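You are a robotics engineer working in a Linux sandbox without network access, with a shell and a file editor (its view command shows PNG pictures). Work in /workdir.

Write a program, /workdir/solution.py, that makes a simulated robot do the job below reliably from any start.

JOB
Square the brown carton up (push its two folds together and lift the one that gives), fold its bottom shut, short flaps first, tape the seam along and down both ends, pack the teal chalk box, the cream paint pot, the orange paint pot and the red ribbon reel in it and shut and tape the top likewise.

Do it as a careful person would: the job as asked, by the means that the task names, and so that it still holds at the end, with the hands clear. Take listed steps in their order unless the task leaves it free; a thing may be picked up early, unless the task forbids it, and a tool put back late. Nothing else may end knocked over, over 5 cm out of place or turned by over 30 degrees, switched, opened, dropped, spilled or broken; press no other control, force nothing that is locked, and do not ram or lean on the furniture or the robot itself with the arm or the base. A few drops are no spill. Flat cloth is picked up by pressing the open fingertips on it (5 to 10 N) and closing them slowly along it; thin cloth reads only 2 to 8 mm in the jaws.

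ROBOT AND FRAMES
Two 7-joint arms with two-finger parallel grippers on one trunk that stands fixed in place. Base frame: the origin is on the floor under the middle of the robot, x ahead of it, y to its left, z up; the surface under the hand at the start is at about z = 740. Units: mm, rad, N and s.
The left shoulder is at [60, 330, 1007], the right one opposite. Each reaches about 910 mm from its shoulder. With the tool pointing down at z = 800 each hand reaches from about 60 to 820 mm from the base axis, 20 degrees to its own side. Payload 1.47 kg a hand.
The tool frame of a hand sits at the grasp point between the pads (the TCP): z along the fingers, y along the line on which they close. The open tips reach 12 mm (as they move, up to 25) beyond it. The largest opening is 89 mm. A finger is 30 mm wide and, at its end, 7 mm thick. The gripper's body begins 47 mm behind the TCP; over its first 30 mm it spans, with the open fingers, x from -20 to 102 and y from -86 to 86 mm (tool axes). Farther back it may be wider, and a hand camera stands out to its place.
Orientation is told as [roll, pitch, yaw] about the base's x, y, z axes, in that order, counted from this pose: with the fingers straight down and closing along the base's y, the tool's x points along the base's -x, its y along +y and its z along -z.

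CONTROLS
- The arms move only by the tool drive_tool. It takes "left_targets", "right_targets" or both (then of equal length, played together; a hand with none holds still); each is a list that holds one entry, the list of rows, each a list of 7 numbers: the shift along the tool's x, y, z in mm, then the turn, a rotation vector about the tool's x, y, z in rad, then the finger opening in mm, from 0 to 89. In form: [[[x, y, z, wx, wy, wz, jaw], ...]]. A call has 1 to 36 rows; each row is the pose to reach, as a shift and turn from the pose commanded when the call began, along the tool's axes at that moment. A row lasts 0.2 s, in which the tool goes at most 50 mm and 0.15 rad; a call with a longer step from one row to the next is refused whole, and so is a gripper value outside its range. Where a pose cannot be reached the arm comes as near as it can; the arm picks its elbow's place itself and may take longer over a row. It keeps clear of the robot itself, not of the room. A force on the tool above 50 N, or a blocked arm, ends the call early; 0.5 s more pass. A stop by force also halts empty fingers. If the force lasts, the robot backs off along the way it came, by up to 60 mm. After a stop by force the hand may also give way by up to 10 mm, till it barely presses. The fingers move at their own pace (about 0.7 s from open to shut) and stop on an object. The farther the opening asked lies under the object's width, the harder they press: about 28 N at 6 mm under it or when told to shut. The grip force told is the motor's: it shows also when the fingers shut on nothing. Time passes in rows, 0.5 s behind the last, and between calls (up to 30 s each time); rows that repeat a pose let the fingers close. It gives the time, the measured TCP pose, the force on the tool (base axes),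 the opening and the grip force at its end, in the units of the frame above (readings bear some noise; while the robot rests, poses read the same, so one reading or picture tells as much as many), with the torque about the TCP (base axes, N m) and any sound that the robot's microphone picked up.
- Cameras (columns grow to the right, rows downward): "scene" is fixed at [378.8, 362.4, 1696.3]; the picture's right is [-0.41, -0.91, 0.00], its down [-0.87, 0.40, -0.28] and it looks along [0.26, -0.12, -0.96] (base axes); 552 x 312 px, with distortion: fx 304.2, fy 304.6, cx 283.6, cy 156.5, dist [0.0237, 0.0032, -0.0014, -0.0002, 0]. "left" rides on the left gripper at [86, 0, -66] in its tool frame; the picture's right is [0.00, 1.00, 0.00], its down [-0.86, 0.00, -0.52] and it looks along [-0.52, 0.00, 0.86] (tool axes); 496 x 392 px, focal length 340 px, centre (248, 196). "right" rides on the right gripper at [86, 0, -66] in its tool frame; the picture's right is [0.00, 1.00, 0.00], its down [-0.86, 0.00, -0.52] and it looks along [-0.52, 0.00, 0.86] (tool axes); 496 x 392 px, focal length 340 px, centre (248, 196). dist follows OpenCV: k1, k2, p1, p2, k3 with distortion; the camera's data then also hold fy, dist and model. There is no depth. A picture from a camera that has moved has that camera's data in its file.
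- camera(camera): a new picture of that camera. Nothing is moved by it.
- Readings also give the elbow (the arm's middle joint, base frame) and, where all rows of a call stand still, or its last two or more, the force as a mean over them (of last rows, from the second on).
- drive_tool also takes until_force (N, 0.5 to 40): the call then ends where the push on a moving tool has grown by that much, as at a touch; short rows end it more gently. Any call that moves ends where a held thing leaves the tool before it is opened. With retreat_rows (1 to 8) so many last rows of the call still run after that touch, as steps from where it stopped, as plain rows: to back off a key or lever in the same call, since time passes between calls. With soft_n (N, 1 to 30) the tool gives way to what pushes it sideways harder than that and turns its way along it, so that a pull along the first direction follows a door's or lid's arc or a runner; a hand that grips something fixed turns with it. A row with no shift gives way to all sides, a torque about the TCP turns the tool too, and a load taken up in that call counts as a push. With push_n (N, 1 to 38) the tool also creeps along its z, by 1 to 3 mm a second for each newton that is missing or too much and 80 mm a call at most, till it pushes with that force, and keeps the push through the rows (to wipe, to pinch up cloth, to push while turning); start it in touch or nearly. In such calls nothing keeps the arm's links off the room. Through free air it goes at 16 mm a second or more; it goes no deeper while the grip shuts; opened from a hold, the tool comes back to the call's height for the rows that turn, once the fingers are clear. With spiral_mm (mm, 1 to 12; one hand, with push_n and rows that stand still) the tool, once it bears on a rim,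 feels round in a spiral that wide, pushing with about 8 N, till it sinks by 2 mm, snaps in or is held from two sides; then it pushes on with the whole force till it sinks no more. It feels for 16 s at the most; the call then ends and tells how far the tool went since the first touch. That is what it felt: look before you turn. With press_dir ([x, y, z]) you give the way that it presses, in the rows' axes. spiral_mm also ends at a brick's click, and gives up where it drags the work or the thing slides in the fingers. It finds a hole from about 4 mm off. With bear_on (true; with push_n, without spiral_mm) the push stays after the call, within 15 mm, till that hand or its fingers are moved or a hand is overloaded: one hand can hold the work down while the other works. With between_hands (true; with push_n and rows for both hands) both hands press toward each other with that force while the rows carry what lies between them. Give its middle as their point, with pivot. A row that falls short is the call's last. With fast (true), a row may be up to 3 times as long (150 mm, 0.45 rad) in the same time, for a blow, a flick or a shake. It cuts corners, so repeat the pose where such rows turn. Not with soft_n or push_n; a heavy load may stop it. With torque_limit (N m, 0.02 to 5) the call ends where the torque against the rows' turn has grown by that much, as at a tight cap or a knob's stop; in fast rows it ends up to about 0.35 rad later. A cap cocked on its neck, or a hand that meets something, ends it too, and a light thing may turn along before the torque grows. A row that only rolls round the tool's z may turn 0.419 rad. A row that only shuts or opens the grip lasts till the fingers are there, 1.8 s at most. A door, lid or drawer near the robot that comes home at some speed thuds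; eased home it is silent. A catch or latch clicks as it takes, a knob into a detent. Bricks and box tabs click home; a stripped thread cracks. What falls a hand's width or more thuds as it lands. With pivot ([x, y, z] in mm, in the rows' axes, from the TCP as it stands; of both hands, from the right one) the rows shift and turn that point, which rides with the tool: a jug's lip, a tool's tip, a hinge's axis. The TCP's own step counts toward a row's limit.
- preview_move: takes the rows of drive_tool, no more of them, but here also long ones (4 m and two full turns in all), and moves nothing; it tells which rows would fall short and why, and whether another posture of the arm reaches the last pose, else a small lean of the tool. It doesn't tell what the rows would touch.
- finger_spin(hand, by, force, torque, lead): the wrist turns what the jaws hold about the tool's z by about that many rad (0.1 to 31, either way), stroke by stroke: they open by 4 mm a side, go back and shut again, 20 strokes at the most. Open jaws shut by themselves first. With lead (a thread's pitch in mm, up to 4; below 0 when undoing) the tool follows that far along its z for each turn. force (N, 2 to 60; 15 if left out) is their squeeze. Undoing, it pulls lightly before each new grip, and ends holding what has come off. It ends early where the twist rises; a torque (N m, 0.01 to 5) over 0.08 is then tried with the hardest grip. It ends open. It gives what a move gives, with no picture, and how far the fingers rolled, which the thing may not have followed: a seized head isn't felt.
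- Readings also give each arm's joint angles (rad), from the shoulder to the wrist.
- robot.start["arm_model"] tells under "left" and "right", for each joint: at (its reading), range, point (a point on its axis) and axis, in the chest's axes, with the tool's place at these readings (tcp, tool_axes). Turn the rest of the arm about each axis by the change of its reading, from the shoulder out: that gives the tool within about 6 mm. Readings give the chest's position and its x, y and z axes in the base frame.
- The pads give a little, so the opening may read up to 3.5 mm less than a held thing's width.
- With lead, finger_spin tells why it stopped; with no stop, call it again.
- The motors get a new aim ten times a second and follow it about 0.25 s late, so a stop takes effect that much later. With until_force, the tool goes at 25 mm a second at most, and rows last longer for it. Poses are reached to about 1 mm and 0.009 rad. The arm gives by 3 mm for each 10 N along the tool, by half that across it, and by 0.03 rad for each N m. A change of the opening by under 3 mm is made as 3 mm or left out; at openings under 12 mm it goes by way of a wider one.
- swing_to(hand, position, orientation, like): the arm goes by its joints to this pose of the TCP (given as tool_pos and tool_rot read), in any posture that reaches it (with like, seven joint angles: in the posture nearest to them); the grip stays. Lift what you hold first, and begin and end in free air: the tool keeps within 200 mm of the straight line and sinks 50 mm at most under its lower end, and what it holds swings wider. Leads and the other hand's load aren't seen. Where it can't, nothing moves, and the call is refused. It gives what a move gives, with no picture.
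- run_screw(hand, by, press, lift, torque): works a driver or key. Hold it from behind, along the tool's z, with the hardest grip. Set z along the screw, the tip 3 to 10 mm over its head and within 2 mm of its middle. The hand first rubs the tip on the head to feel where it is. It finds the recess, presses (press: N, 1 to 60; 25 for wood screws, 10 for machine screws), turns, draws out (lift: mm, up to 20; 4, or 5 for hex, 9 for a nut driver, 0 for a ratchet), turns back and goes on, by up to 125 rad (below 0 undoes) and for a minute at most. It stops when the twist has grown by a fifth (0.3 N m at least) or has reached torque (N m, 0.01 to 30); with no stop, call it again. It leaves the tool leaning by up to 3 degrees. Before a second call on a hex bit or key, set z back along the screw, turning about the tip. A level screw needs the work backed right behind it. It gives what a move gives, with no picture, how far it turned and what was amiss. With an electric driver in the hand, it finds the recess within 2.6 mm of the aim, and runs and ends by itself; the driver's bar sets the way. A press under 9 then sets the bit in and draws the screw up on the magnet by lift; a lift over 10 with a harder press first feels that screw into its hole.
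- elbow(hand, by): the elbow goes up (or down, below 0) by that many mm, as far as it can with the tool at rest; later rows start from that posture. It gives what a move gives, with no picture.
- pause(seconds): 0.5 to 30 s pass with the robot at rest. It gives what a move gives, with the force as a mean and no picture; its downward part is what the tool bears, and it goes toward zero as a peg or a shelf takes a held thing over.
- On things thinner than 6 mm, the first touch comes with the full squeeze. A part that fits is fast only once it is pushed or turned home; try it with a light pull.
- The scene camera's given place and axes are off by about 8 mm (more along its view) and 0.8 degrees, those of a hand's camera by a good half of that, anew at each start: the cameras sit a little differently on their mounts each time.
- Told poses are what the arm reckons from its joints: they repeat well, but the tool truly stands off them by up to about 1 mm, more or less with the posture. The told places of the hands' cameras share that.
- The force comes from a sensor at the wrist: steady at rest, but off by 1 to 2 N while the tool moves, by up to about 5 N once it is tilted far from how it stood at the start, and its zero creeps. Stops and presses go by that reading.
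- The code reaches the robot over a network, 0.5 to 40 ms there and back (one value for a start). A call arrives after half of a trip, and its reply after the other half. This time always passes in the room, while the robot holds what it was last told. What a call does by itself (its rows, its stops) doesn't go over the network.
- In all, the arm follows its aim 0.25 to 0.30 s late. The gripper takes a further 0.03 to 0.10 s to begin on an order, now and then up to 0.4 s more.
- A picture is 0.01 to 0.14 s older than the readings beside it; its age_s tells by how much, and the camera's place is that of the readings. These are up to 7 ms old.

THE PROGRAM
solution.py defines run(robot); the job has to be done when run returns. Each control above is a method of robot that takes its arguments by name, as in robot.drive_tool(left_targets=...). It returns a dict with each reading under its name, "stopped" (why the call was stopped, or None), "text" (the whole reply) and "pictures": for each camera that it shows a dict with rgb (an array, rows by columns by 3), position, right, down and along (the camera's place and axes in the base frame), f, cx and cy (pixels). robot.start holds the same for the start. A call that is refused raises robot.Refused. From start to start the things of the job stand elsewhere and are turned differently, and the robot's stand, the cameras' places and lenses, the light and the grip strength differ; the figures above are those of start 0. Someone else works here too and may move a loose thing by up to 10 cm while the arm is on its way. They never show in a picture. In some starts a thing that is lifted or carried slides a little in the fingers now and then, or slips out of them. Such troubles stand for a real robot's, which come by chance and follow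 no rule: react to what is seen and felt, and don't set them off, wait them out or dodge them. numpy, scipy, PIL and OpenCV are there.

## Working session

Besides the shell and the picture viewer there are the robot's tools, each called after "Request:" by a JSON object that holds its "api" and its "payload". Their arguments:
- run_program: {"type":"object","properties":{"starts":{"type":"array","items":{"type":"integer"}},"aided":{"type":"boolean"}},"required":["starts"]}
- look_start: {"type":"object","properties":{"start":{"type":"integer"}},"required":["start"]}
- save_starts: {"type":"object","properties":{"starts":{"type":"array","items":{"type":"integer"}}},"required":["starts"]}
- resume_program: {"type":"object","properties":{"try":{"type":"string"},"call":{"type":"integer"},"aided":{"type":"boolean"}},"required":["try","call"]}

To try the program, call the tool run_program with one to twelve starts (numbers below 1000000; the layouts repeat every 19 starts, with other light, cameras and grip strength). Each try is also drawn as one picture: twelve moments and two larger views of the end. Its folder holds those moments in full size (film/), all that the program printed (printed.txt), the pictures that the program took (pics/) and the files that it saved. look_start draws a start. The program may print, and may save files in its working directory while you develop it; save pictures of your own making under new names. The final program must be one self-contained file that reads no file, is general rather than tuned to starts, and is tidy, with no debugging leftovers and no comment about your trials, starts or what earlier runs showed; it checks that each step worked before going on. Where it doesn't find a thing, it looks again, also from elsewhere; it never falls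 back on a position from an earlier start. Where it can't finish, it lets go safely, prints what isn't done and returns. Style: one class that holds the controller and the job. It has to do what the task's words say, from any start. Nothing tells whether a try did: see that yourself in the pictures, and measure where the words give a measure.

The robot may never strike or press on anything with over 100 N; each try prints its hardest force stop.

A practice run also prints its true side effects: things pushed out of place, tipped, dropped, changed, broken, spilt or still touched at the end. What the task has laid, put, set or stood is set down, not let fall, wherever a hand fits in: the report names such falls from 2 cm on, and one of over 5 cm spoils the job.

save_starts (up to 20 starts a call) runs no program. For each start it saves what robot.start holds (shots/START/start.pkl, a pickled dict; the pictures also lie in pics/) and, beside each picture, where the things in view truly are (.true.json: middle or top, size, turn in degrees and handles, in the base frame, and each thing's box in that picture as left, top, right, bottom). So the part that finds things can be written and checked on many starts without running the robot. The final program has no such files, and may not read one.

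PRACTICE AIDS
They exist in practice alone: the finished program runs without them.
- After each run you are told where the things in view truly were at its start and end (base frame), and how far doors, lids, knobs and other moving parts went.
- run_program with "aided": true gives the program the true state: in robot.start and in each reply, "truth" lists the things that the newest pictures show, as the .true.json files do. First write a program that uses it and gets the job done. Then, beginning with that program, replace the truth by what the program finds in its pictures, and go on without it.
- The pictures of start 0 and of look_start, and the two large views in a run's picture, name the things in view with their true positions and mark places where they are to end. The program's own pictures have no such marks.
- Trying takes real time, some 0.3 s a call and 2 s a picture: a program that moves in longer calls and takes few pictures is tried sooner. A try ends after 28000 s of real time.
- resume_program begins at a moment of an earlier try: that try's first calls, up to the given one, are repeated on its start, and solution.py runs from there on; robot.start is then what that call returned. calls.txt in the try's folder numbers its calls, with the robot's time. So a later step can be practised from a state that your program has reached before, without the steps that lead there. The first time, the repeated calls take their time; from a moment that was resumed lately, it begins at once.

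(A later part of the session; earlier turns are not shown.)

```bash
cd /workdir && cat src/a_head.py src/b_motion.py
```

```text
"""Squares up a flat carton, tapes its bottom, packs four things in it and tapes its top.

Lengths are in mm and angles in degrees. A pose is (position, rotation matrix); a way point is
(position, rotation matrix, jaw opening). A place on the table is (x, y, yaw).
"""
import contextlib
import functools
import itertools
import math
import re

import cv2
import numpy as np
from scipy.optimize import least_squares
from scipy.spatial.transform import Rotation

X, Y, Z = np.eye(3)
HANDS = ('left', 'right')
TOOL_DOWN = np.diag([-1.0, 1.0, -1.0])
TABLE = 740.0
CAMERA_PLACE, CAMERA_TILT = np.array([86.0, 0.0, -66.0]), 31.1
FINGER_EDGE = 13.6
# How far to the left the arm may go until the wall has been measured.
LEFT_ROOM = 475.0
PARKED = {'left': np.array([400.0, 260.0, 1100.0]), 'right': np.array([380.0, -280.0, 1100.0])}


def vec(*values):
    return np.array(values, float)


def unit(v):
    return np.asarray(v, float) / np.linalg.norm(v)


def sin(angle):
    return math.sin(math.radians(angle))


def cos(angle):
    return math.cos(math.radians(angle))


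def wrap(angle):
    return (angle + 180) % 360 - 180


def heading(v):
    return math.degrees(math.atan2(v[1], v[0]))


def along(yaw):
    return vec(cos(yaw), sin(yaw), 0)


def turn(axis, angle):
    return Rotation.from_rotvec(unit(axis) * math.radians(angle)).as_matrix()


def rotation_between(a, b):
    """Rotation vector, in a's axes, that takes orientation a to b."""
    return Rotation.from_matrix(a.T @ b).as_rotvec()


def frame(z, x):
    """The orientation with this z axis and its x axis as near to x as can be."""
    z = unit(z)
    x = unit(x - z * np.dot(x, z))
    return np.column_stack([x, np.cross(z, x), z])


def axes(place, height=0.0):
    """The point at this height over a place on the table, and the place's two level axes."""
    return vec(place[0], place[1], TABLE + height), along(place[2]), along(place[2] + 90)


def tip_reach(opening):
    """How far the fingertips reach beyond the TCP."""
    return math.sqrt(55 ** 2 - (opening / 2 - 9) ** 2) - 29.9


def tool(yaw, lean=0.0):
    """Fingers down and the camera towards yaw; with a lean the fingers point to the camera's side."""
    return frame(-Z * cos(lean) + along(yaw) * sin(lean), along(yaw))


def viewpoint(target, yaw=0.0, tilt=0.0, distance=400.0):
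    """The way point from which the camera sees a target, from the side at yaw and tilt off the vertical."""
    rotation = tool(yaw, CAMERA_TILT - tilt - 4)
    return target + (Z * cos(tilt) + along(yaw) * sin(tilt)) * distance - rotation @ CAMERA_PLACE, rotation, 89


def palm_frame(out, tilt, forth=-Z, camera=1):
    """Both fingers' side edges face against out and lean in by tilt; the camera is outside (1) or inside (-1)."""
    return frame(forth * cos(tilt) - out * sin(tilt), out * camera)


def palm(point, out, tilt, forth=-Z, camera=1):
    """The way point that sets the inner corners of the half open fingertips on both sides of a point."""
    rotation = palm_frame(out, tilt, forth, camera)
    return point - rotation @ vec(-FINGER_EDGE * camera, 0, tip_reach(60)), rotation, 60


def on_flap(hinge, out, fold, lever, rotation, opening=0, off=0.0):
    """The way point with the fingertips on the outside of a flap that is folded so far, at lever from its hinge."""
    normal = out * cos(fold) + Z * sin(fold)
    bulk = 15 * abs(rotation[:, 0] @ normal) + (opening / 2 + 5) * abs(rotation[:, 1] @ normal)
    tip = hinge + (Z * cos(fold) - out * sin(fold)) * lever + normal * (3.5 + off + bulk)
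    return tip - rotation[:, 2] * tip_reach(opening), rotation, opening


def pinching(point, rotation, opening=0):
    """The way point from which the fingertips close on a point."""
    return point - rotation[:, 2] * tip_reach(20), rotation, opening


def raised(way, by):
    return (way[0] + Z * by, *way[1:])


def route_through(*stops):
    """Places on the table along straight legs between these, and the length of it all."""
    legs = list(zip(np.array(stops), np.array(stops[1:])))
    return ([a + (b - a) * part for a, b in legs for part in np.arange(1, 9) / 8],
            sum(np.linalg.norm((b - a)[:2]) for a, b in legs))


def swing_of(direction):
    """The shortest rotation that takes straight down to this direction."""
    axis = np.cross(-Z, direction)
    if np.linalg.norm(axis) < 1e-9:
        return np.eye(3)
    return turn(axis, math.degrees(math.acos(np.clip(-direction[2], -1, 1))))


class Unfinished(Exception):
    """A step of the job could not be done."""


class CartonJob:
    """The controller of both arms, what they see, and the steps of the job."""

    def __init__(self, robot):
        self.robot = robot
        self.troubles = (Unfinished, robot.Refused, ValueError)
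        self.now = robot.start
        self.heard = []
        self.aim = {}
        self.jaw = {hand: min(89.0, robot.start[hand + '_width']) for hand in HANDS}
        self.chain = {hand: self.read_chain(robot.start['arm_model'][hand]) for hand in HANDS}
        self.mount = {hand: np.zeros(6) for hand in HANDS}
        self.grey = {}
        self.held = {}
        self.places = {}
        self.sizes = {name: size for name, (_, size, _) in GOODS.items()}
        self.side = LEFT_ROOM
        self.front = self.leaflet = self.station = None
        self.carton = self.shape = self.earlier = self.doubted = self.seat = self.taken = self.gun_home = None
        self.gun_rest = 0
        self.sync()

    # Readings

    def pose(self, hand):
        rotation = Rotation.from_euler('xyz', self.now[hand + '_tool_rot']).as_matrix()
        return vec(*self.now[hand + '_tool_pos']), rotation @ TOOL_DOWN

    def force(self, hand):
        return vec(*self.now[hand + '_ft_force'])

    def width(self, hand):
        return self.now[hand + '_width']

    def joints(self, hand):
        return vec(*self.now[hand + '_joint angles'])

    def sync(self, hands=HANDS):
        for hand in hands:
            self.aim[hand] = self.pose(hand)

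    def note(self, reply):
        self.now = reply
        if reply.get('heard'):
            self.heard.append(reply['heard'])
        return reply

    # The arms' kinematics and the room that they take

    def read_chain(self, model):
        chest = vec(*self.now['chest position'])
        axis = np.array([unit(a) for a in model['axis']])
        cross = [np.cross(np.eye(3), a) for a in axis]
        return dict(at=vec(*model['at']), range=np.array(model['range']).T, axis=axis, cross=cross,
                    cross2=[k @ k for k in cross], point=np.array(model['point']) + chest,
                    tcp=vec(*model['tcp']) + chest,
                    rotation=Rotation.from_matrix(np.array(model['tool_axes']).T).as_matrix())

    def forward(self, hand, q):
        """The tool's pose, and each joint's point and axis, at these joint angles."""
        chain = self.chain[hand]
        rotation, shift = np.eye(3), np.zeros(3)
        points, directions = np.empty((7, 3)), np.empty((7, 3))
        for i, angle in enumerate(q - chain['at']):
            points[i] = rotation @ chain['point'][i] + shift
            directions[i] = rotation @ chain['axis'][i]
            rotation = rotation + rotation @ (math.sin(angle) * chain['cross'][i]
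                                              + (1 - math.cos(angle)) * chain['cross2'][i])
            shift = points[i] - rotation @ chain['point'][i]
        return rotation @ chain['tcp'] + shift, rotation @ chain['rotation'], points, directions

    @staticmethod
    def jacobian(at, _, points, directions):
        return np.vstack([np.cross(directions, at - points).T / 300, directions.T])

    def refine(self, hand, position, rotation, q, third=0.15):
        """Joint angles near q for this pose, or None; third is how readily the third joint turns."""
        low, high = self.chain[hand]['range']
        for _ in range(25):
            at, facing, points, directions = self.forward(hand, q)
            error = np.r_[(position - at) / 300, facing @ rotation_between(facing, rotation)]
            if np.linalg.norm(error) < 2e-3:
                return q
            jacobian = self.jacobian(at, facing, points, directions)
            eased = jacobian.T * vec(1, 1, third, 1, 1, 1, 1)[:, None]
            step = eased @ np.linalg.solve(jacobian @ eased + 1e-3 * np.eye(6), error)
            q = np.clip(q + step * min(1, 0.4 / np.abs(step).max()), low + 0.04, high - 0.04)
        return None

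    def inverse(self, hand, position, rotation):
        """Joint angles with the elbow up for this pose, or None if there are none."""
        sense = self.chain[hand]['axis'][0][2]
        wrist = position - rotation[:, 2] * 247 - self.chain[hand]['point'][0]
        if np.linalg.norm(wrist) > 780:
            return None
        first = math.radians(heading(wrist)) * sense
        roll = first - math.radians(self.twist(hand, position, rotation)) * sense
        for fifth, last in ((0, roll), (-1.7, -2), (1.7, 2), (-1.7, 1), (1.7, -1)):
            q = self.refine(hand, position, rotation, vec(first, 0.1, 0, 2, fifth, 1, last))
            if q is not None:
                return q
        return None

    def within_reach(self, hand, way):
        """The way point, drawn towards the shoulder if the arm is too short for it."""
        outward = (way[0] - self.chain[hand]['point'][0]) * (1, 1, 0)
        for back in range(0, 180, 15) if np.linalg.norm(outward) > 450 else ():
            if self.inverse(hand, way[0] + unit(outward) * (10 - back), way[1]) is not None:
                return (way[0] - unit(outward) * back, *way[1:])
        return way

    def twist(self, hand, position, rotation):
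        """The camera's yaw, counted so that the last joint needn't pass its limit."""
        yaw = heading((swing_of(rotation[:, 2]).T @ rotation)[:, 0])
        bearing = heading(position - rotation[:, 2] * 247 - self.chain[hand]['point'][0])
        return bearing + wrap(yaw - bearing)

    @staticmethod
    def hand_balls(position, rotation, opening):
        """Balls (x, y, z, radius) that make up a hand with its camera and wrist."""
        tip, half = tip_reach(opening), opening / 2
        balls = [(0, 0, -122, 40), (-30, 0, -103, 27), (89, 0, -80, 21), (55, 0, -92, 14),
                 (0, 0, -170, 42), (0, 0, -215, 43), (0, 0, -262, 45)]
        for side in (-1, 1):
            balls += [(x, side * (half + 3), tip - 6, 6) for x in (-9, 9)]
            balls += [(0, side * (half + 9), tip - 32, 15), (0, side * (44 + 0.7 * half), -50, 13),
                      (0, side * 15, -80, 37)]
        balls = np.array(balls, float)
        balls[:, :3] = balls[:, :3] @ rotation.T + position
        return balls

    def arm_balls(self, hand, q):
        """Balls that make up the elbow and the forearm, which bows to the outer side."""
        _, _, points, directions = self.forward(hand, q)
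        elbow, wrist = points[3], points[5]
        bow = directions[5] * (72 if hand == 'left' else -72)
        across = directions[3] * np.sign(directions[3][1])
        balls = [(*(elbow + across * side), 52) for side in ((-40, 62) if hand == 'left' else (-62, 40))]
        balls += [(*(elbow + (wrist - elbow) * part), 48) for part in (0.25, 0.45, 1)]
        balls += [(*(wrist + bow), 42), (*(wrist + bow + (elbow - wrist) * 0.25), 36)]
        return np.array(balls)

    @staticmethod
    def gap(balls, blocks):
        """Least gap between balls and upright blocks (x, y, yaw, half length, half width, rounding, top)."""
        blocks = np.array(blocks, float)
        dx, dy = (balls[:, None, i] - blocks[:, i] for i in (0, 1))
        c, s = np.cos(np.radians(blocks[:, 2])), np.sin(np.radians(blocks[:, 2]))
        a, b = np.abs(dx * c + dy * s) - blocks[:, 3], np.abs(dy * c - dx * s) - blocks[:, 4]
        level = np.hypot(np.maximum(a, 0), np.maximum(b, 0)) + np.minimum(np.maximum(a, b), 0) - blocks[:, 5]
        up = balls[:, None, 2] - blocks[:, 6]
        outside = np.hypot(np.maximum(level, 0), np.maximum(up, 0))
        return float((outside + np.minimum(np.maximum(level, up), 0) - balls[:, None, 3]).min())

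    # Moving

    def play(self, paths, **options):
        """Drives the hands through their rows; False if they fell short or ended at a touch that was felt for."""
        count = max(len(path) for path in paths.values())
        paths = {hand: path + path[-1:] * (count - len(path)) for hand, path in paths.items()}
        first = alarms = 0
        while first < count:
            targets = {}
            for hand, path in paths.items():
                origin, basis = self.aim[hand]
                targets[hand + '_targets'] = [[
                    [float(value) for value in (*(basis.T @ (p - origin)), *rotation_between(basis, r), jaw)]
                    for p, r, jaw in path[first:first + 36]]]
            reply = self.note(self.robot.drive_tool(**targets, **options))
            for hand, path in paths.items():
                position, rotation, self.jaw[hand] = path[first:first + 36][-1]
                self.aim[hand] = (position, rotation)
            resting = {hand: [self.way(hand)] * count for hand in HANDS}
            if reply['stopped']:
                self.sync()
            self.check_hold()
            if reply['stopped']:
                row = re.search(r'row (\d+)', reply['stopped'])
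                alarms += 1
                if 'left the tool' not in reply['stopped'] or not row or alarms > 4:
                    self.ensure('until_force' in options, "a hand met something")
                    return False
                paths = paths if options else {**resting, **paths}
                first += max(0, int(row.group(1)) - 2)
                continue
            short = [hand for hand in paths if 'out of reach' in reply['text'] and self.is_off(hand)]
            if short:
                self.sync(short)
                return False
            first += 36
        return True

    def check_hold(self):
        for hand, (name, width) in list(self.held.items()):
            if self.width(hand) < width - 9:
                del self.held[hand]
                self.places[name] = vec(*self.pose(hand)[0][:2], 0)
                raise Unfinished(f'the {name} slipped out of the hand')

    def is_off(self, hand):
        """Whether the tool stands farther from its aim than its load explains."""
        position, rotation = self.pose(hand)
        load = np.linalg.norm(self.force(hand))
        return (np.linalg.norm(position - self.aim[hand][0]) > 2 + 0.8 * load
                or np.linalg.norm(rotation_between(rotation, self.aim[hand][1])) > 0.015 + 0.008 * load)

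    def way(self, hand, way=None):
        """A way point, completed from the hand's present aim."""
        present = (*self.aim[hand], self.jaw[hand])
        way = tuple(way or ()) + (None,) * 3
        return tuple(old if new is None else new for old, new in zip(present, way))

    @staticmethod
    def rows_for(a, b, step, spin):
        return max(1, math.ceil(max(np.linalg.norm(b[0] - a[0]) / step,
                                    np.linalg.norm(rotation_between(a[1], b[1])) / spin)))

    @staticmethod
    def between(a, b, count):
        spin = rotation_between(a[1], b[1])
        return [(a[0] + (b[0] - a[0]) * part, a[1] @ Rotation.from_rotvec(spin * part).as_matrix(), b[2])
                for part in np.arange(1, count + 1) / count]

    def move(self, hand, *ways, step=30, spin=0.1, rest=0, **options):
        """Straight lines through the way points; step and spin are the most that a row may go."""
        path = [self.way(hand)]
        for way in ways:
            way = self.way(hand, way)
            path += self.between(path[-1], way, self.rows_for(path[-1], way, step, spin))
        return self.play({hand: path[1:] + path[-1:] * rest}, **options)

    def move_both(self, *pairs, step=30, spin=0.1, rest=0, **options):
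        """As move, with a (left, right) pair of way points that are reached together."""
        paths = {hand: [self.way(hand)] for hand in HANDS}
        for pair in pairs:
            ends = {hand: self.way(hand, way) for hand, way in zip(HANDS, pair)}
            count = max(self.rows_for(paths[hand][-1], ends[hand], step, spin) for hand in HANDS)
            for hand in HANDS:
                paths[hand] += self.between(paths[hand][-1], ends[hand], count)
        return self.play({hand: path[1:] + path[-1:] * rest for hand, path in paths.items()}, **options)

    def shift(self, hand, by, **options):
        return self.move(hand, (self.aim[hand][0] + by,), **options)

    def grip(self, hand, opening):
        return self.move(hand, (None, None, opening), rest=1)

    def touch(self, hand, by, force):
        """Moves gently until the hand meets something; False if it doesn't."""
        self.shift(hand, by, step=2, until_force=force)
        return bool(self.now['stopped'])

    def press(self, hand, direction, force, give, zero, most=4.0):
        """Moves along a direction until the hand pushes with a force; give is the mm that a newton takes."""
        for _ in range(7):
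            missing = force + (self.force(hand) - zero) @ direction
            if abs(missing) < 1.5:
                return True
            self.shift(hand, direction * np.clip(missing * give, -most, most), step=3, rest=3)
        return False

    def flight(self, hand, goal, height, pace):
        """Rows that rise to a height, cross over and come down to the goal, easing in and out."""
        start, goal = self.way(hand), self.way(hand, goal)
        twists = [self.twist(hand, *start[:2]), self.twist(hand, *goal[:2])]
        sense = self.chain[hand]['axis'][0][2]
        q = self.joints(hand)
        if abs(q[6]) > 2.2:
            twists[0] += 360 * round((math.degrees((q[0] - q[6]) * sense) - twists[0]) / 360)
        high = [self.within_reach(hand, raised(way, height - way[0][2]))[0] if height > way[0][2] else way[0]
                for way in (start, goal)]

        def crossing(part):
            facing = unit(start[1][:, 2] * (1 - part) + goal[1][:, 2] * part)
            return (high[0] + (high[1] - high[0]) * part,
                    swing_of(facing) @ tool(twists[0] + (twists[1] - twists[0]) * part), goal[2])

        course = self.between(start, (high[0], *start[1:]), 20)
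        course += [crossing(part) for part in np.arange(1, 61) / 60]
        course += self.between((high[1], *goal[1:]), goal, 20)
        course.insert(0, start)
        cost = np.cumsum([0] + [max(np.linalg.norm(b[0] - a[0]) / 45,
                                    np.linalg.norm(rotation_between(a[1], b[1])) / 0.135, 1e-6)
                                for a, b in zip(course, course[1:])]) / pace
        speeds = np.ones(math.ceil(cost[-1]) + 3)
        for stop in range(0, 200, 36):
            for offset, speed in ((0, 0.3), (-1, 0.3), (1, 0.7), (-2, 0.7)):
                if 0 <= stop + offset < len(speeds):
                    speeds[stop + offset] = speed
        speeds = np.r_[speeds, np.ones(len(speeds) // 18), 0.7, 0.3]
        rows = []
        for at in np.interp(np.cumsum(speeds) / speeds.sum() * cost[-1], cost, np.arange(len(cost))):
            i = min(int(at), len(course) - 2)
            a, b = course[i], course[i + 1]
            spin = Rotation.from_rotvec(rotation_between(a[1], b[1]) * (at - i)).as_matrix()
            rows.append((a[0] + (b[0] - a[0]) * (at - i), a[1] @ spin, b[2]))
        return rows

    def fly(self, height=0.0, pace=1.0, **goals):
        """Takes one hand or both through free air to their goals."""
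        for hand in goals:
            self.unwind(hand)
        paths = {hand: self.flight(hand, goal, height, pace) for hand, goal in goals.items()}
        for hand, rows in paths.items():
            self.set_elbow(hand, rows)
        if self.play(paths):
            for hand in goals:
                self.set_elbow(hand)
            return True
        return len(goals) > 1 and all([self.fly(height, pace, **{hand: goal}) for hand, goal in goals.items()])

    def wall_room(self, q):
        """The gap between the left arm and the wall."""
        return self.side + 10 - (self.arm_balls('left', q) @ (0, 1, 0, 1)).max()

    def postures(self, hand, position, rotation, q):
        """Chains of joint angles that lead from q to other places of the elbow, with the tool at rest."""
        yield [q]
        for sense in (-1, 1):
            chain, way = [q], vec(-1, 0, 1, 0, 0, 0, 0) * sense
            for _ in range(4):
                free = np.linalg.svd(self.jacobian(*self.forward(hand, chain[-1])))[2][-1]
                way = free * np.sign(free @ way)
                chain = chain + [self.refine(hand, position, rotation, chain[-1] + way * 0.45, 1)]
                if chain[-1] is None:
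                    break
                yield chain

    def rehearse(self, hand, chain, rows):
        """The joint angles that follow a chain as the tool goes through rows, or None if it can't."""
        for row in rows:
            chain = chain + [self.refine(hand, *row[:2], chain[-1], 1)]
            if chain[-1] is None:
                return None
        return np.array(chain)

    def best_posture(self, hand, way, q, rows):
        """(ease, chain, course) for the posture from which the arm keeps off the wall and its wrist stays bent."""
        best = (-999, [q], np.array([q]))
        for chain in self.postures(hand, *way[:2], q):
            course = self.rehearse(hand, chain, rows)
            if course is None:
                continue
            later = course[len(chain) - 1:]
            room = min(map(self.wall_room, course[min(1, len(course) - 1):])) if hand == 'left' else np.inf
            swivel = max(abs(self.forward(hand, angles)[3][3, 2]) for angles in (*later[::4], later[-1]))
            ease = -max(0, 34 - room) ** 2 / 20 - 150 * max(0, swivel - 0.35) ** 2
            ease -= 10 * max(0, abs(later[-1, 2]) - 0.2) + 40 * np.clip(0.45 - later[:, 5].min(), 0, 0.7)
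            ease -= 30 * max(0, np.abs(later[:, 4]).max() - 2.5) + 100 * (later[-1, 5] < 0 and abs(later[-1, 4]) > 1.5)
            ease -= 100 * max(0, np.abs(later[:, 6]).max() - 2.8) + (len(chain) + 1 if len(chain) > 1 else 0)
            if ease > best[0]:
                best = (ease, chain, later)
            if best[0] > -3:
                break
        return best

    def swing(self, hand, position, rotation, q):
        """Brings the arm into the posture nearest to these joint angles; False if that is refused."""
        try:
            self.note(self.robot.swing_to(
                hand=hand, position=position.tolist(), like=q.tolist(),
                orientation=Rotation.from_matrix(rotation @ TOOL_DOWN).as_euler('xyz').tolist()))
        except self.robot.Refused:
            return False
        self.aim[hand] = (position, rotation)
        self.check_hold()
        self.ensure(not self.now['stopped'], "the arm met something")
        return True

    def set_elbow(self, hand, rows=()):
        """Swings the elbow, which drifts as the arm moves, to its best place for the coming rows."""
        chain = self.best_posture(hand, self.aim[hand], self.joints(hand), rows)[1]
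        all(self.swing(hand, *self.aim[hand], q) for q in chain[1:])

    def unwind(self, hand):
        """Takes an empty hand up and out of a posture in which its wrist has folded over."""
        q = self.joints(hand)
        if hand not in self.held and abs(q[4]) > (2.8 if q[5] > 0 else 1.5):
            self.shift(hand, Z * max(0, 1100 - self.aim[hand][0][2]))
            self.swing(hand, PARKED[hand], tool(0), self.inverse(hand, PARKED[hand], tool(0)))

    @staticmethod
    def ensure(condition, trouble):
        if not condition:
            raise Unfinished(trouble)
```

```bash
cd /workdir && cat src/g_tape.py src/f_flaps.py
```

```text
    # Taping

    def gun_ways(self, slid=0.0):
        """The hand on the lying gun's handle, with the handle lifted, and on the way to standing the gun on its nose.

        slid is how far the gun has slid out of the fingers.
        """
        place = self.places['tape gun']
        middle, u, v = axes(place, GUN_HEIGHT)
        grip, nose = (middle + turn(Z, place[2]) @ point for point in (GUN_GRIP - X * slid, NOSE))
        arms = [turn(v, 27 + more) @ (grip - nose) for more in range(0, 36, 5)]
        lifted = vec(*grip[:2], nose[2] + arms[0][2])
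        drawn = u * np.clip(np.linalg.norm((grip - self.chain['right']['point'][0])[:2]) - 500, 0, 100)
        tipping = [(lifted + arm - arms[0] - drawn * k / 7, tool(place[2], 20 - 5 * k), 0)
                   for k, arm in enumerate(arms)]
        return (grip, tool(place[2], 20), 20), (lifted, tool(place[2], 20), 20), tipping[1:]

    def measure_seat(self):
        """Notes how the gun sits in the fingers by where the hub of its roll shows; it doesn't once it has slid far."""
        position, rotation = self.pose('right')

        def hub(values):
            basis = rotation @ tool(0, values[3]).T
            return placed(GUN[1:2], position - basis @ values[:3], basis)

        views = [{**self.view('right'), 'darkest': -9}]
        for back, lean in itertools.product((0, 12, -10, 24, 36), (45, 35, 55)):
            values, share = self.fit(hub, (*(GUN_SEAT[0] - X * back), lean), (10, 3, 4, 4), views, (40, 20, 10, 4))
            if share > 0.7:
                self.seat = (vec(values[0], GUN_SEAT[0][1], values[2]), tool(0, values[3]))
                return
        self.seat = (GUN_SEAT[0] - X * 95, GUN_SEAT[1])

    def take_gun(self):
        for _ in range(5):
            grip, lifted, tipping = self.gun_ways()
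            views = self.look(1060, right=(grip[0] + Z * 130, grip[1], 89))
            place = self.spot_gun(views)
            if place is None or np.linalg.norm(place - self.places['tape gun']) > 15:
                self.find('tape gun')
                continue
            self.places['tape gun'] = place
            grip, lifted, tipping = self.gun_ways()
            self.move('right', (grip[0] + Z * 50, grip[1], 46), step=20)
            if self.move('right', grip[:2], step=4, until_force=6):
                self.grip('right', 20)
                if 17 < self.width('right') < 26:
                    self.move('right', lifted, step=6)
                    self.grip('right', 0)
                    if self.width('right') > 15:
                        self.held['right'], self.seat = ('tape gun', self.width('right')), GUN_SEAT
                        self.gun_home = place
                        self.move('right', *tipping, step=10, spin=0.05)
                        self.fly(pace=0.5, right=self.within_reach('right', raised(self.aim['right'], 60)))
                        return
            self.grip('right', 46)
            self.shift('right', Z * 80, step=15)
            self.find('tape gun')
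        raise Unfinished("the tape gun couldn't be picked up")

    def put_gun_back(self):
        grip, lifted, tipping = self.gun_ways(GUN_SEAT[0][0] - self.seat[0][0])
        self.fly(990, 0.6, right=raised(tipping[-1], 25))
        self.move('right', *tipping[::-1], (lifted[0] - Z * 8, lifted[1]), step=6, spin=0.05)
        del self.held['right']
        self.grip('right', 20)
        self.move('right', grip, step=6)
        self.grip('right', 46)
        self.shift('right', Z * 100, step=20)

    def gun_goal(self):
        """Where the fallen gun is to be dragged: home or, if it lies upside down, to where it is turned over."""
        return vec(self.front + 160, self.side - 810, 180) if self.gun_rest == 180 else self.gun_home

    def flip_gun(self, lean):
        """Raises the upside-down gun on its nose until it has passed the upright, and lays it on its plate."""
        start = self.aim['right'][0] + self.aim['right'][1][:, 2] * tip_reach(20)
        far = max(start[0], 600)

        def pitched(x, pitch, leaning, clear=6.0):
            height = TABLE + 255 * sin(pitch) + 26 * abs(cos(pitch)) + clear
            return pinching(vec(x, start[1], height), tool(0, leaning), None)

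        self.grip('right', 20)
        self.move('right', pitched(start[0] - 24, 25, lean), step=5)
        self.grip('right', 0)
        rising = [pitched(start[0] + (far - start[0]) * pitch / 90, pitch, lean + pitch - 25) for pitch in (40, 55, 70)]
        self.move('right', *rising, step=8, spin=0.04)
        for leaning in (lean + 80, lean + 92):
            self.move('right', pitched(far, 90, leaning, 25), step=8, spin=0.04)
            self.touch('right', -Z * 70, 3)
            clear = self.aim['right'][0][2] - pitched(far, 90, leaning, 0)[0][2]
            arc = [pitched(far - 255 * sin(a), 90 + a, leaning * (54 - a) / 42, clear * (1 - a / 54) - 26 * sin(a))
                   for a in (12, 24, 36, 48)]
            if self.move('right', *arc, step=5, spin=0.04, until_force=18):
                break
        self.move('right', *(pitched(far - 200, pitch, 0, 0) for pitch in (150, 177, 180)), step=5, until_force=12)
        self.places['tape gun'] = vec(far - 95, start[1], 0)

    def drag_gun(self, swing, twist, lean):
        """Slides the gun by its handle's end to where it can turn, turns it, and brings it to its goal if that is all.

        twist is the hand's yaw against the gun's. A gun that stands on edge is rolled onto its plate.
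        """
        start, rest, goal = self.places['tape gun'], self.gun_rest, self.gun_goal()
        yaw = start[2] + swing
        last = [(*goal[:2], yaw)] if not rest % 180 and abs(wrap(yaw - goal[2])) < 5 else []

        def option(pivot):
            route, length = route_through(start, (*pivot, start[2]), (*pivot, yaw), *last)
            ways = [(handle_end(place, rest) + Z * 10, tool(place[2] + twist, lean * max(0, 1 - k / 7)), 0)
                    for k, place in enumerate(route)]
            if rest % 180:
                rolled = turn(along(yaw), -50 * sin(rest)) @ ways[-1][1]
                ways += [raised(ways[-1], 14), (ways[-1][0] - along(yaw + 90) * 20 * sin(rest) + Z * 9, rolled, 0)]
            balls = [gun_balls(place, rest) for place in route[3:]]
            return (ways, route[-1]), length / 50, balls, {'right': ways[:2:-3]}

        pivots = itertools.product(max(self.front + 70, 430) + np.arange(0, 181, 30),
                                   self.side - np.arange(690, 841, 25))
        (ways, place), _ = self.choose(map(option, [*pivots, goal[:2]]), self.around('tape gun'))
        self.move('right', *ways, step=5, spin=0.05, until_force=12)
        self.places['tape gun'] = place

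    def towards_room(self, point):
        """The direction from a point to the free part of the table on the carton's right."""
        return unit(vec(self.front + 150 - point[0], self.side - 770 - point[1], 0))

    def upset_gun(self):
        """Presses on the red of a gun that leans on something or stands on its nose, and draws it into the open."""
        point = (self.places['tape gun'] + self.gun_home) / 2
        for _ in range(3):
            view, = self.overhead('right', *point[:2], 400)
            patches = [patch for patch in self.blobs(view, 'red', 60) if 400 < self.side - patch[1] < 960]
            self.ensure(patches, "the tape gun wasn't found")
            point = min(patches, key=lambda patch: np.linalg.norm((patch - point)[:2]))
        self.slide('right', 'tape gun', vec(*point[:2], TABLE + 220), self.towards_room(point) * 80, 210)

    def shove_gun(self):
        """Slides a gun that the hand can't take into the open; one that stands on edge is laid over that way."""
        place, rest = self.places['tape gun'], self.gun_rest
        top, u, v = axes(place, 2 * GUN_RESTS[rest][1])
        way = self.towards_room(place)
        self.slide('right', 'tape gun', top + u * 30, v * np.sign(v @ way) * 70 if rest % 180 else way * 100)

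    def regrip_gun(self, flip):
        """Takes the gun by its handle's end and turns it over or drags it; False if there is no room for that."""
        place, rest = self.places['tape gun'], self.gun_rest
        end, options = handle_end(place, rest), []
        bearing = heading(end - self.chain['right']['point'][0])
        swing = np.clip(wrap(self.gun_goal()[2] - place[2]), -100, 100)
        backs, leans = ((180,), range(-42, 0, 9)) if flip else ((0, 180), range(-48, 49, 12))
        for back, askew, lean in itertools.product(backs, (0, -9, 9), leans):
            rotation = tool(place[2] + back + askew, lean)
            pinch = end + along(place[2]) * 15 - Z * (17 + lean / 6)
            way = pinching(pinch, rotation, 50) if flip else (end, rotation, 50)
            winding = max(abs(wrap(place[2] + back - bearing) + part) for part in (0, swing))
            cost = abs(lean + 42 * flip) / 10 + abs(askew) / 3 + max(0, winding - 130)
            options.append(((way, back, lean), cost, [], {'right': [way, raised(way, 60)]}))
        roll = (*gun_balls(place, rest)[0, :2], 0, 0, 0, 60, TABLE + (112 if rest % 180 else 60))
        (way, back, lean), room = self.choose(options, self.around('tape gun') + [roll])
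        if room < 0:
            return False
        self.fly(1000, right=raised(way, 60))
        try:
            if not self.move('right', way, step=4, until_force=6):
                return False
            self.grip('right', 0)
            if not 17 < self.width('right') < 38:
                return False
            self.held['right'] = ('tape gun', self.width('right'))
            if flip:
                self.flip_gun(lean)
            else:
                self.drag_gun(swing, back, lean)
            return True
        finally:
            self.held.pop('right', None)
            self.grip('right', 56)
            self.shift('right', self.aim['right'][1][:, 2] * -50 + Z * 30, step=10)

    def fetch_gun(self):
        """Sees that the gun lies where it was taken from, and brings it back there after a fall."""
        for _ in range(12):
            try:
                self.find('tape gun')
                away = self.find('tape gun') - self.gun_goal()
            except Unfinished:
                self.upset_gun()
                continue
            there = np.linalg.norm(away[:2]) < 25 and abs(wrap(away[2])) < 12
            if there and not self.gun_rest:
                self.gun_home = None
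                return
            if not self.regrip_gun(there and self.gun_rest == 180):
                self.shove_gun()
        raise Unfinished("the tape gun couldn't be brought back")

    def seam(self):
        """The middle of the seam, and the directions along it and to its left."""
        return axes(self.carton, WAIST[self.shape] + HEIGHT / 2 + CARD)

    def roller_way(self, s, h, slope, aside=0.0):
        """The hand with the roller at s along the seam, h over the carton's top and aside to the seam's left."""
        top, u, v = self.seam()
        return gun_pose(self.seat, top + u * s + v * aside + Z * h, u, slope)

    def lay_tape(self):
        """Rolls tape up the far wall, along the seam and down the near wall, and cuts it there."""
        top, u, v = self.seam()

        def roll(*stages, step=8, spin=0.08, **options):
            ways = [self.roller_way(*stage) for stage in stages]
            arrived = self.move('right', *ways, step=step, spin=spin, rest=3, **options)
            self.ensure(arrived, "the tape gun didn't get along")
            return self.force('right') - zero

        def wall_press(side, h, slope, s, give):
            for _ in range(5):
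                missing = 5.2 - side * roll((side * s, h, slope), step=4) @ u
                if abs(missing) < 0.3:
                    break
                s -= np.clip(missing * give, -7, 7)
            self.ensure(missing < 1.2, "the tape gun didn't meet the carton's wall")
            return s

        zero = self.force('right')
        roll((140, -49, 88), until_force=6)
        zero = self.force('right')
        s = wall_press(1, -49, 88, 118, 2.3)
        roll((s, -8, 88))
        round_edge = ((0.5, 0.6), (1.5, 4), (2.2, 7), (1.3, 9), (-1.4, 10.5), (-5.5, 11))
        roll(*((s + out, h, 88) for out, h in round_edge), step=4)
        level = 14.5
        for s, slope in ((103, 88), (103, 88), (80, 86), (55, 84), (20, 70), (-30, 60), (-70, 55), (-108, 50)):
            give = 0.45 + 2.1 * cos(slope + 9) ** 2
            level += (roll((s, level - 7.5 * give, slope))[2] - 7.5) * give
            if s == 55:
                start = self.aim['left'][0]
                self.move('left', (start + Z * 30, None, 44), (start + Z * 60 + v * 170,), step=25)
        rotation = frame(-Z * cos(20) - v * sin(20), u)
        corner = (top + v * 45 + u * 30 - rotation @ vec(0, -9, tip_reach(0)), rotation, 0)
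        self.move('left', raised(corner, 60), raised(corner, 6), step=20, rest=3)
        self.press('left', -Z, 15, 0.4, self.force('left'), 6)
        roll((-112, 24, 50), (-132, 14, 36), (-134, -12, 34), step=6, spin=0.05)
        zero = self.force('right')
        s = wall_press(-1, -12, 34, 121.5, 1.4)
        for h in (-26, -42):
            s -= (5.2 + roll((-s, h, 34)) @ u) * 1.4
        self.heard = []
        for slope in range(38, 63, 4):
            if np.linalg.norm(roll((-s, -42, slope))) > 9 or any('snap' in sound for sound in self.heard):
                break

    def withdraw_gun(self):
        """Takes the gun off the carton, lets go of the carton and brings the gun to its right side."""
        top, u, v = self.seam()
        basis = self.aim['right'][1] @ self.seat[1].T
        s, aside, h = (self.aim['right'][0] + basis @ (ROLLER - self.seat[0]) - top) @ np.column_stack([u, v, Z])
        slope = math.degrees(math.acos(basis[:, 0] @ u))
        if h < 0:
            s, h = np.sign(s) * 152, h + 10
        self.move('right', self.roller_way(s, h, slope, aside), self.roller_way(s, 45, slope, aside), step=15)
        self.shift('left', Z * 60, step=20)
        self.park('left')
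        self.move('right', self.roller_way(max(s, 40), 50, 80, -170), step=20, spin=0.06)

    def is_taped(self):
        """Whether the pictures show tape along the seam and down both ends."""
        views = self.find_carton(self.shape, *((*self.carton[:3], *form) for form in (TAPED, FOLDED)),
                                 spread=(15, 15, 6, 2, 1, 2))
        top, u, v = self.seam()
        walls = [[top + u * side * (LENGTH / 2 + CARD) - Z * h for h in range(12, 45, 4)] for side in (-1, 1)]
        aslant = frame(v * sin(50) - Z * cos(50), u)
        ends = self.look(1100, left=viewpoint(walls[0][0], self.carton[2] + 132, 45, 300), right=self.within_reach(
            'right', (walls[1][0] + aslant @ (vec(155, 0, -225) - CAMERA_PLACE), aslant, 89)))
        seam = max(self.covered(view, 'orange', top + np.outer(range(-100, 101, 10), u)) for view in views + ends)
        return min(seam, *(self.covered(view, 'orange', wall) for view, wall in zip(ends, walls))) > 0.75

    def tape(self):
        if self.gun_home is not None:
            self.park('left')
            self.fetch_gun()
            self.find_carton_afresh()
        self.shut()
        if self.carton[5] > 70 and self.is_taped():
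            return
        self.park('left')
        self.take_gun()
        self.hold_flaps()
        beside = self.roller_way(145, -45, 88, -130)
        self.ensure(self.fly(1000, 0.6, right=beside), "the tape gun can't be brought to the carton")
        self.measure_seat()
        self.ensure(self.seat[0][0] > GUN_SEAT[0][0] - 18, "the tape gun has slid too far")
        try:
            self.lay_tape()
        finally:
            self.withdraw_gun()
        self.measure_seat()
        self.put_gun_back()
        self.fetch_gun()
        self.ensure(self.is_taped(), "the tape doesn't run along the seam and down both ends")

    # Folding the flaps

    def fold_flaps(self):
        """Folds the short flaps and holds them down while the long ones are folded over them."""
        top, u, v = axes(self.carton, WAIST[self.shape] + HEIGHT / 2)
        yaw = self.carton[2]

        def far_short(fold, lever, off=0.0, lift=0.0):
            """The left hand's far finger draws the flap in; its near finger ends on the other short flap."""
            rotation = tool(yaw - 90, 10)
            point = (top + u * LENGTH / 2 + v * 30 + Z * (lift - CARD) + (Z * cos(fold) - u * sin(fold)) * lever
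                     + (u * cos(fold) + Z * sin(fold)) * (CARD + off))
            return point - u * 44.5 - rotation @ vec(-15, 0, tip_reach(89)), rotation, 89

        def near_short(fold, lever, off=0.0, lift=0.0):
            hinge = top - u * LENGTH / 2 - v * 15 + Z * (lift - CARD)
            return on_flap(hinge, -u, fold, lever, turn(u, 10) @ palm_frame(-u, 30), 0, off)

        def right_edge(fold, sunk=0.0):
            """The fingers' ends bear on the flap's edge, which keeps the carton from sliding."""
            edge = (Z * cos(fold) + v * sin(fold)) * (FLAP + 1 - sunk) + (Z * sin(fold) - v * cos(fold)) * CARD
            rotation = palm_frame(-v, 30)
            return top - v * WIDTH / 2 - u * 84 + edge - rotation @ vec(2, 0, tip_reach(0)), rotation, 0

        def right_long(fold, lever, off=0.0, lift=0.0):
            return on_flap(top - v * WIDTH / 2 - u * 84 + Z * lift, -v, fold, lever, palm_frame(-v, 30), 0, off)

        def left_long(fold, lever, off=0.0, lift=0.0):
            rotation = frame(-Z * cos(30) - v * sin(30), u)
            return on_flap(top + v * WIDTH / 2 - u * 80 + Z * lift, v, fold, lever, rotation, 0, off)

        self.approach(1060, left=far_short(0, 68, 10, 90), right=near_short(0, 60, 15, 90))
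        self.feel_down((far_short(0, 68, 10), near_short(0, 60, 12)))
        stages = ((0, 68, 0, 60), (8, 66, 10, 56), (16, 64, 22, 52), (26, 63, 36, 48), (38, 62, 52, 44),
                  (50, 62, 68, 42), (62, 63, 84, 40), (78, 64, 94, 40), (96, 65, 96, 40))
        self.move_both(*((far_short(*stage[:2]), near_short(*stage[2:])) for stage in stages), step=5)
        self.move('right', near_short(96, 40, 30), near_short(96, 20, 100), step=25)
        self.fly(right=(right_edge(0)[0] + Z * 60 - v * 120, *right_edge(0)[1:]))
        self.move('right', raised(right_edge(0), 50), raised(right_edge(0), 8), step=25, rest=2)
        zero = self.force('right')
        self.move('right', raised(right_edge(0), 1), step=4)
        self.ensure(self.press('right', -Z, 5, 0.4, zero, 2), "the long flap isn't where it should be")
        sunk = self.aim['right'][0][2] - right_edge(0)[0][2] + 2
        self.move('right', *(raised(right_edge(fold, 3.5), sunk) for fold in range(4, 49, 4)), step=4)
        self.move('left', far_short(96, 65, 0, 40), (far_short(96, 65, 0, 110)[0] + v * 30,), step=20)
        self.move('right', *(right_long(*stage) for stage in ((56, 62), (64, 55), (75, 50), (91, 50))), step=5)
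        self.move('left', left_long(0, 68, 25, 60), left_long(0, 68, 12))
        spiral = ((0, 68), (8, 65), (16, 62), (24, 59), (32, 56), (42, 53), (52, 51), (62, 50), (75, 50), (91, 50))
        self.move('left', *(left_long(*stage) for stage in spiral), step=5, rest=2)
        self.move_both(*((left_long(*stage), right_long(*stage))
                         for stage in ((70, 50), (45, 50), (30, 50, 10), (30, 50, 30, 60))), step=10)

    def shut(self):
        self.bring_to_station()
        if self.carton[5] < 28:
            self.fold_flaps()
            self.find_carton(self.shape, *((*self.carton[:3], *form) for form in (FOLDED, SHORT_FOLDED)),
                             spread=(15, 15, 6, 2, 5, 10))
            self.ensure(self.carton[5] > 28, "the flaps didn't fold")

    def hold_flaps(self):
        """Closes the left hand's fingers on both long flaps until they lie flat, and presses on them."""
        top, u, _ = axes(self.carton, WAIST[self.shape] + HEIGHT / 2)
        rotation = tool(self.carton[2], 25)

        def closing(fold):
            opening = min(89.0, WIDTH - 2 * (58 * sin(fold) - CARD * cos(fold)))
            point = top - u * 80 + Z * (58 * cos(fold) + CARD * sin(fold))
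            return point - rotation @ vec(-15, 0, tip_reach(opening)), rotation, opening

        self.approach(1080, left=(*raised(closing(40), 90)[:2], 89))
        zero = self.force('left')
        self.ensure(self.move('left', (*closing(40)[:2], 89), step=5, until_force=7), "the long flaps stand too high")
        self.move('left', *(closing(fold) for fold in range(42, 91, 4)), step=4)
        self.press('left', -Z, 16, 0.5, zero)
```

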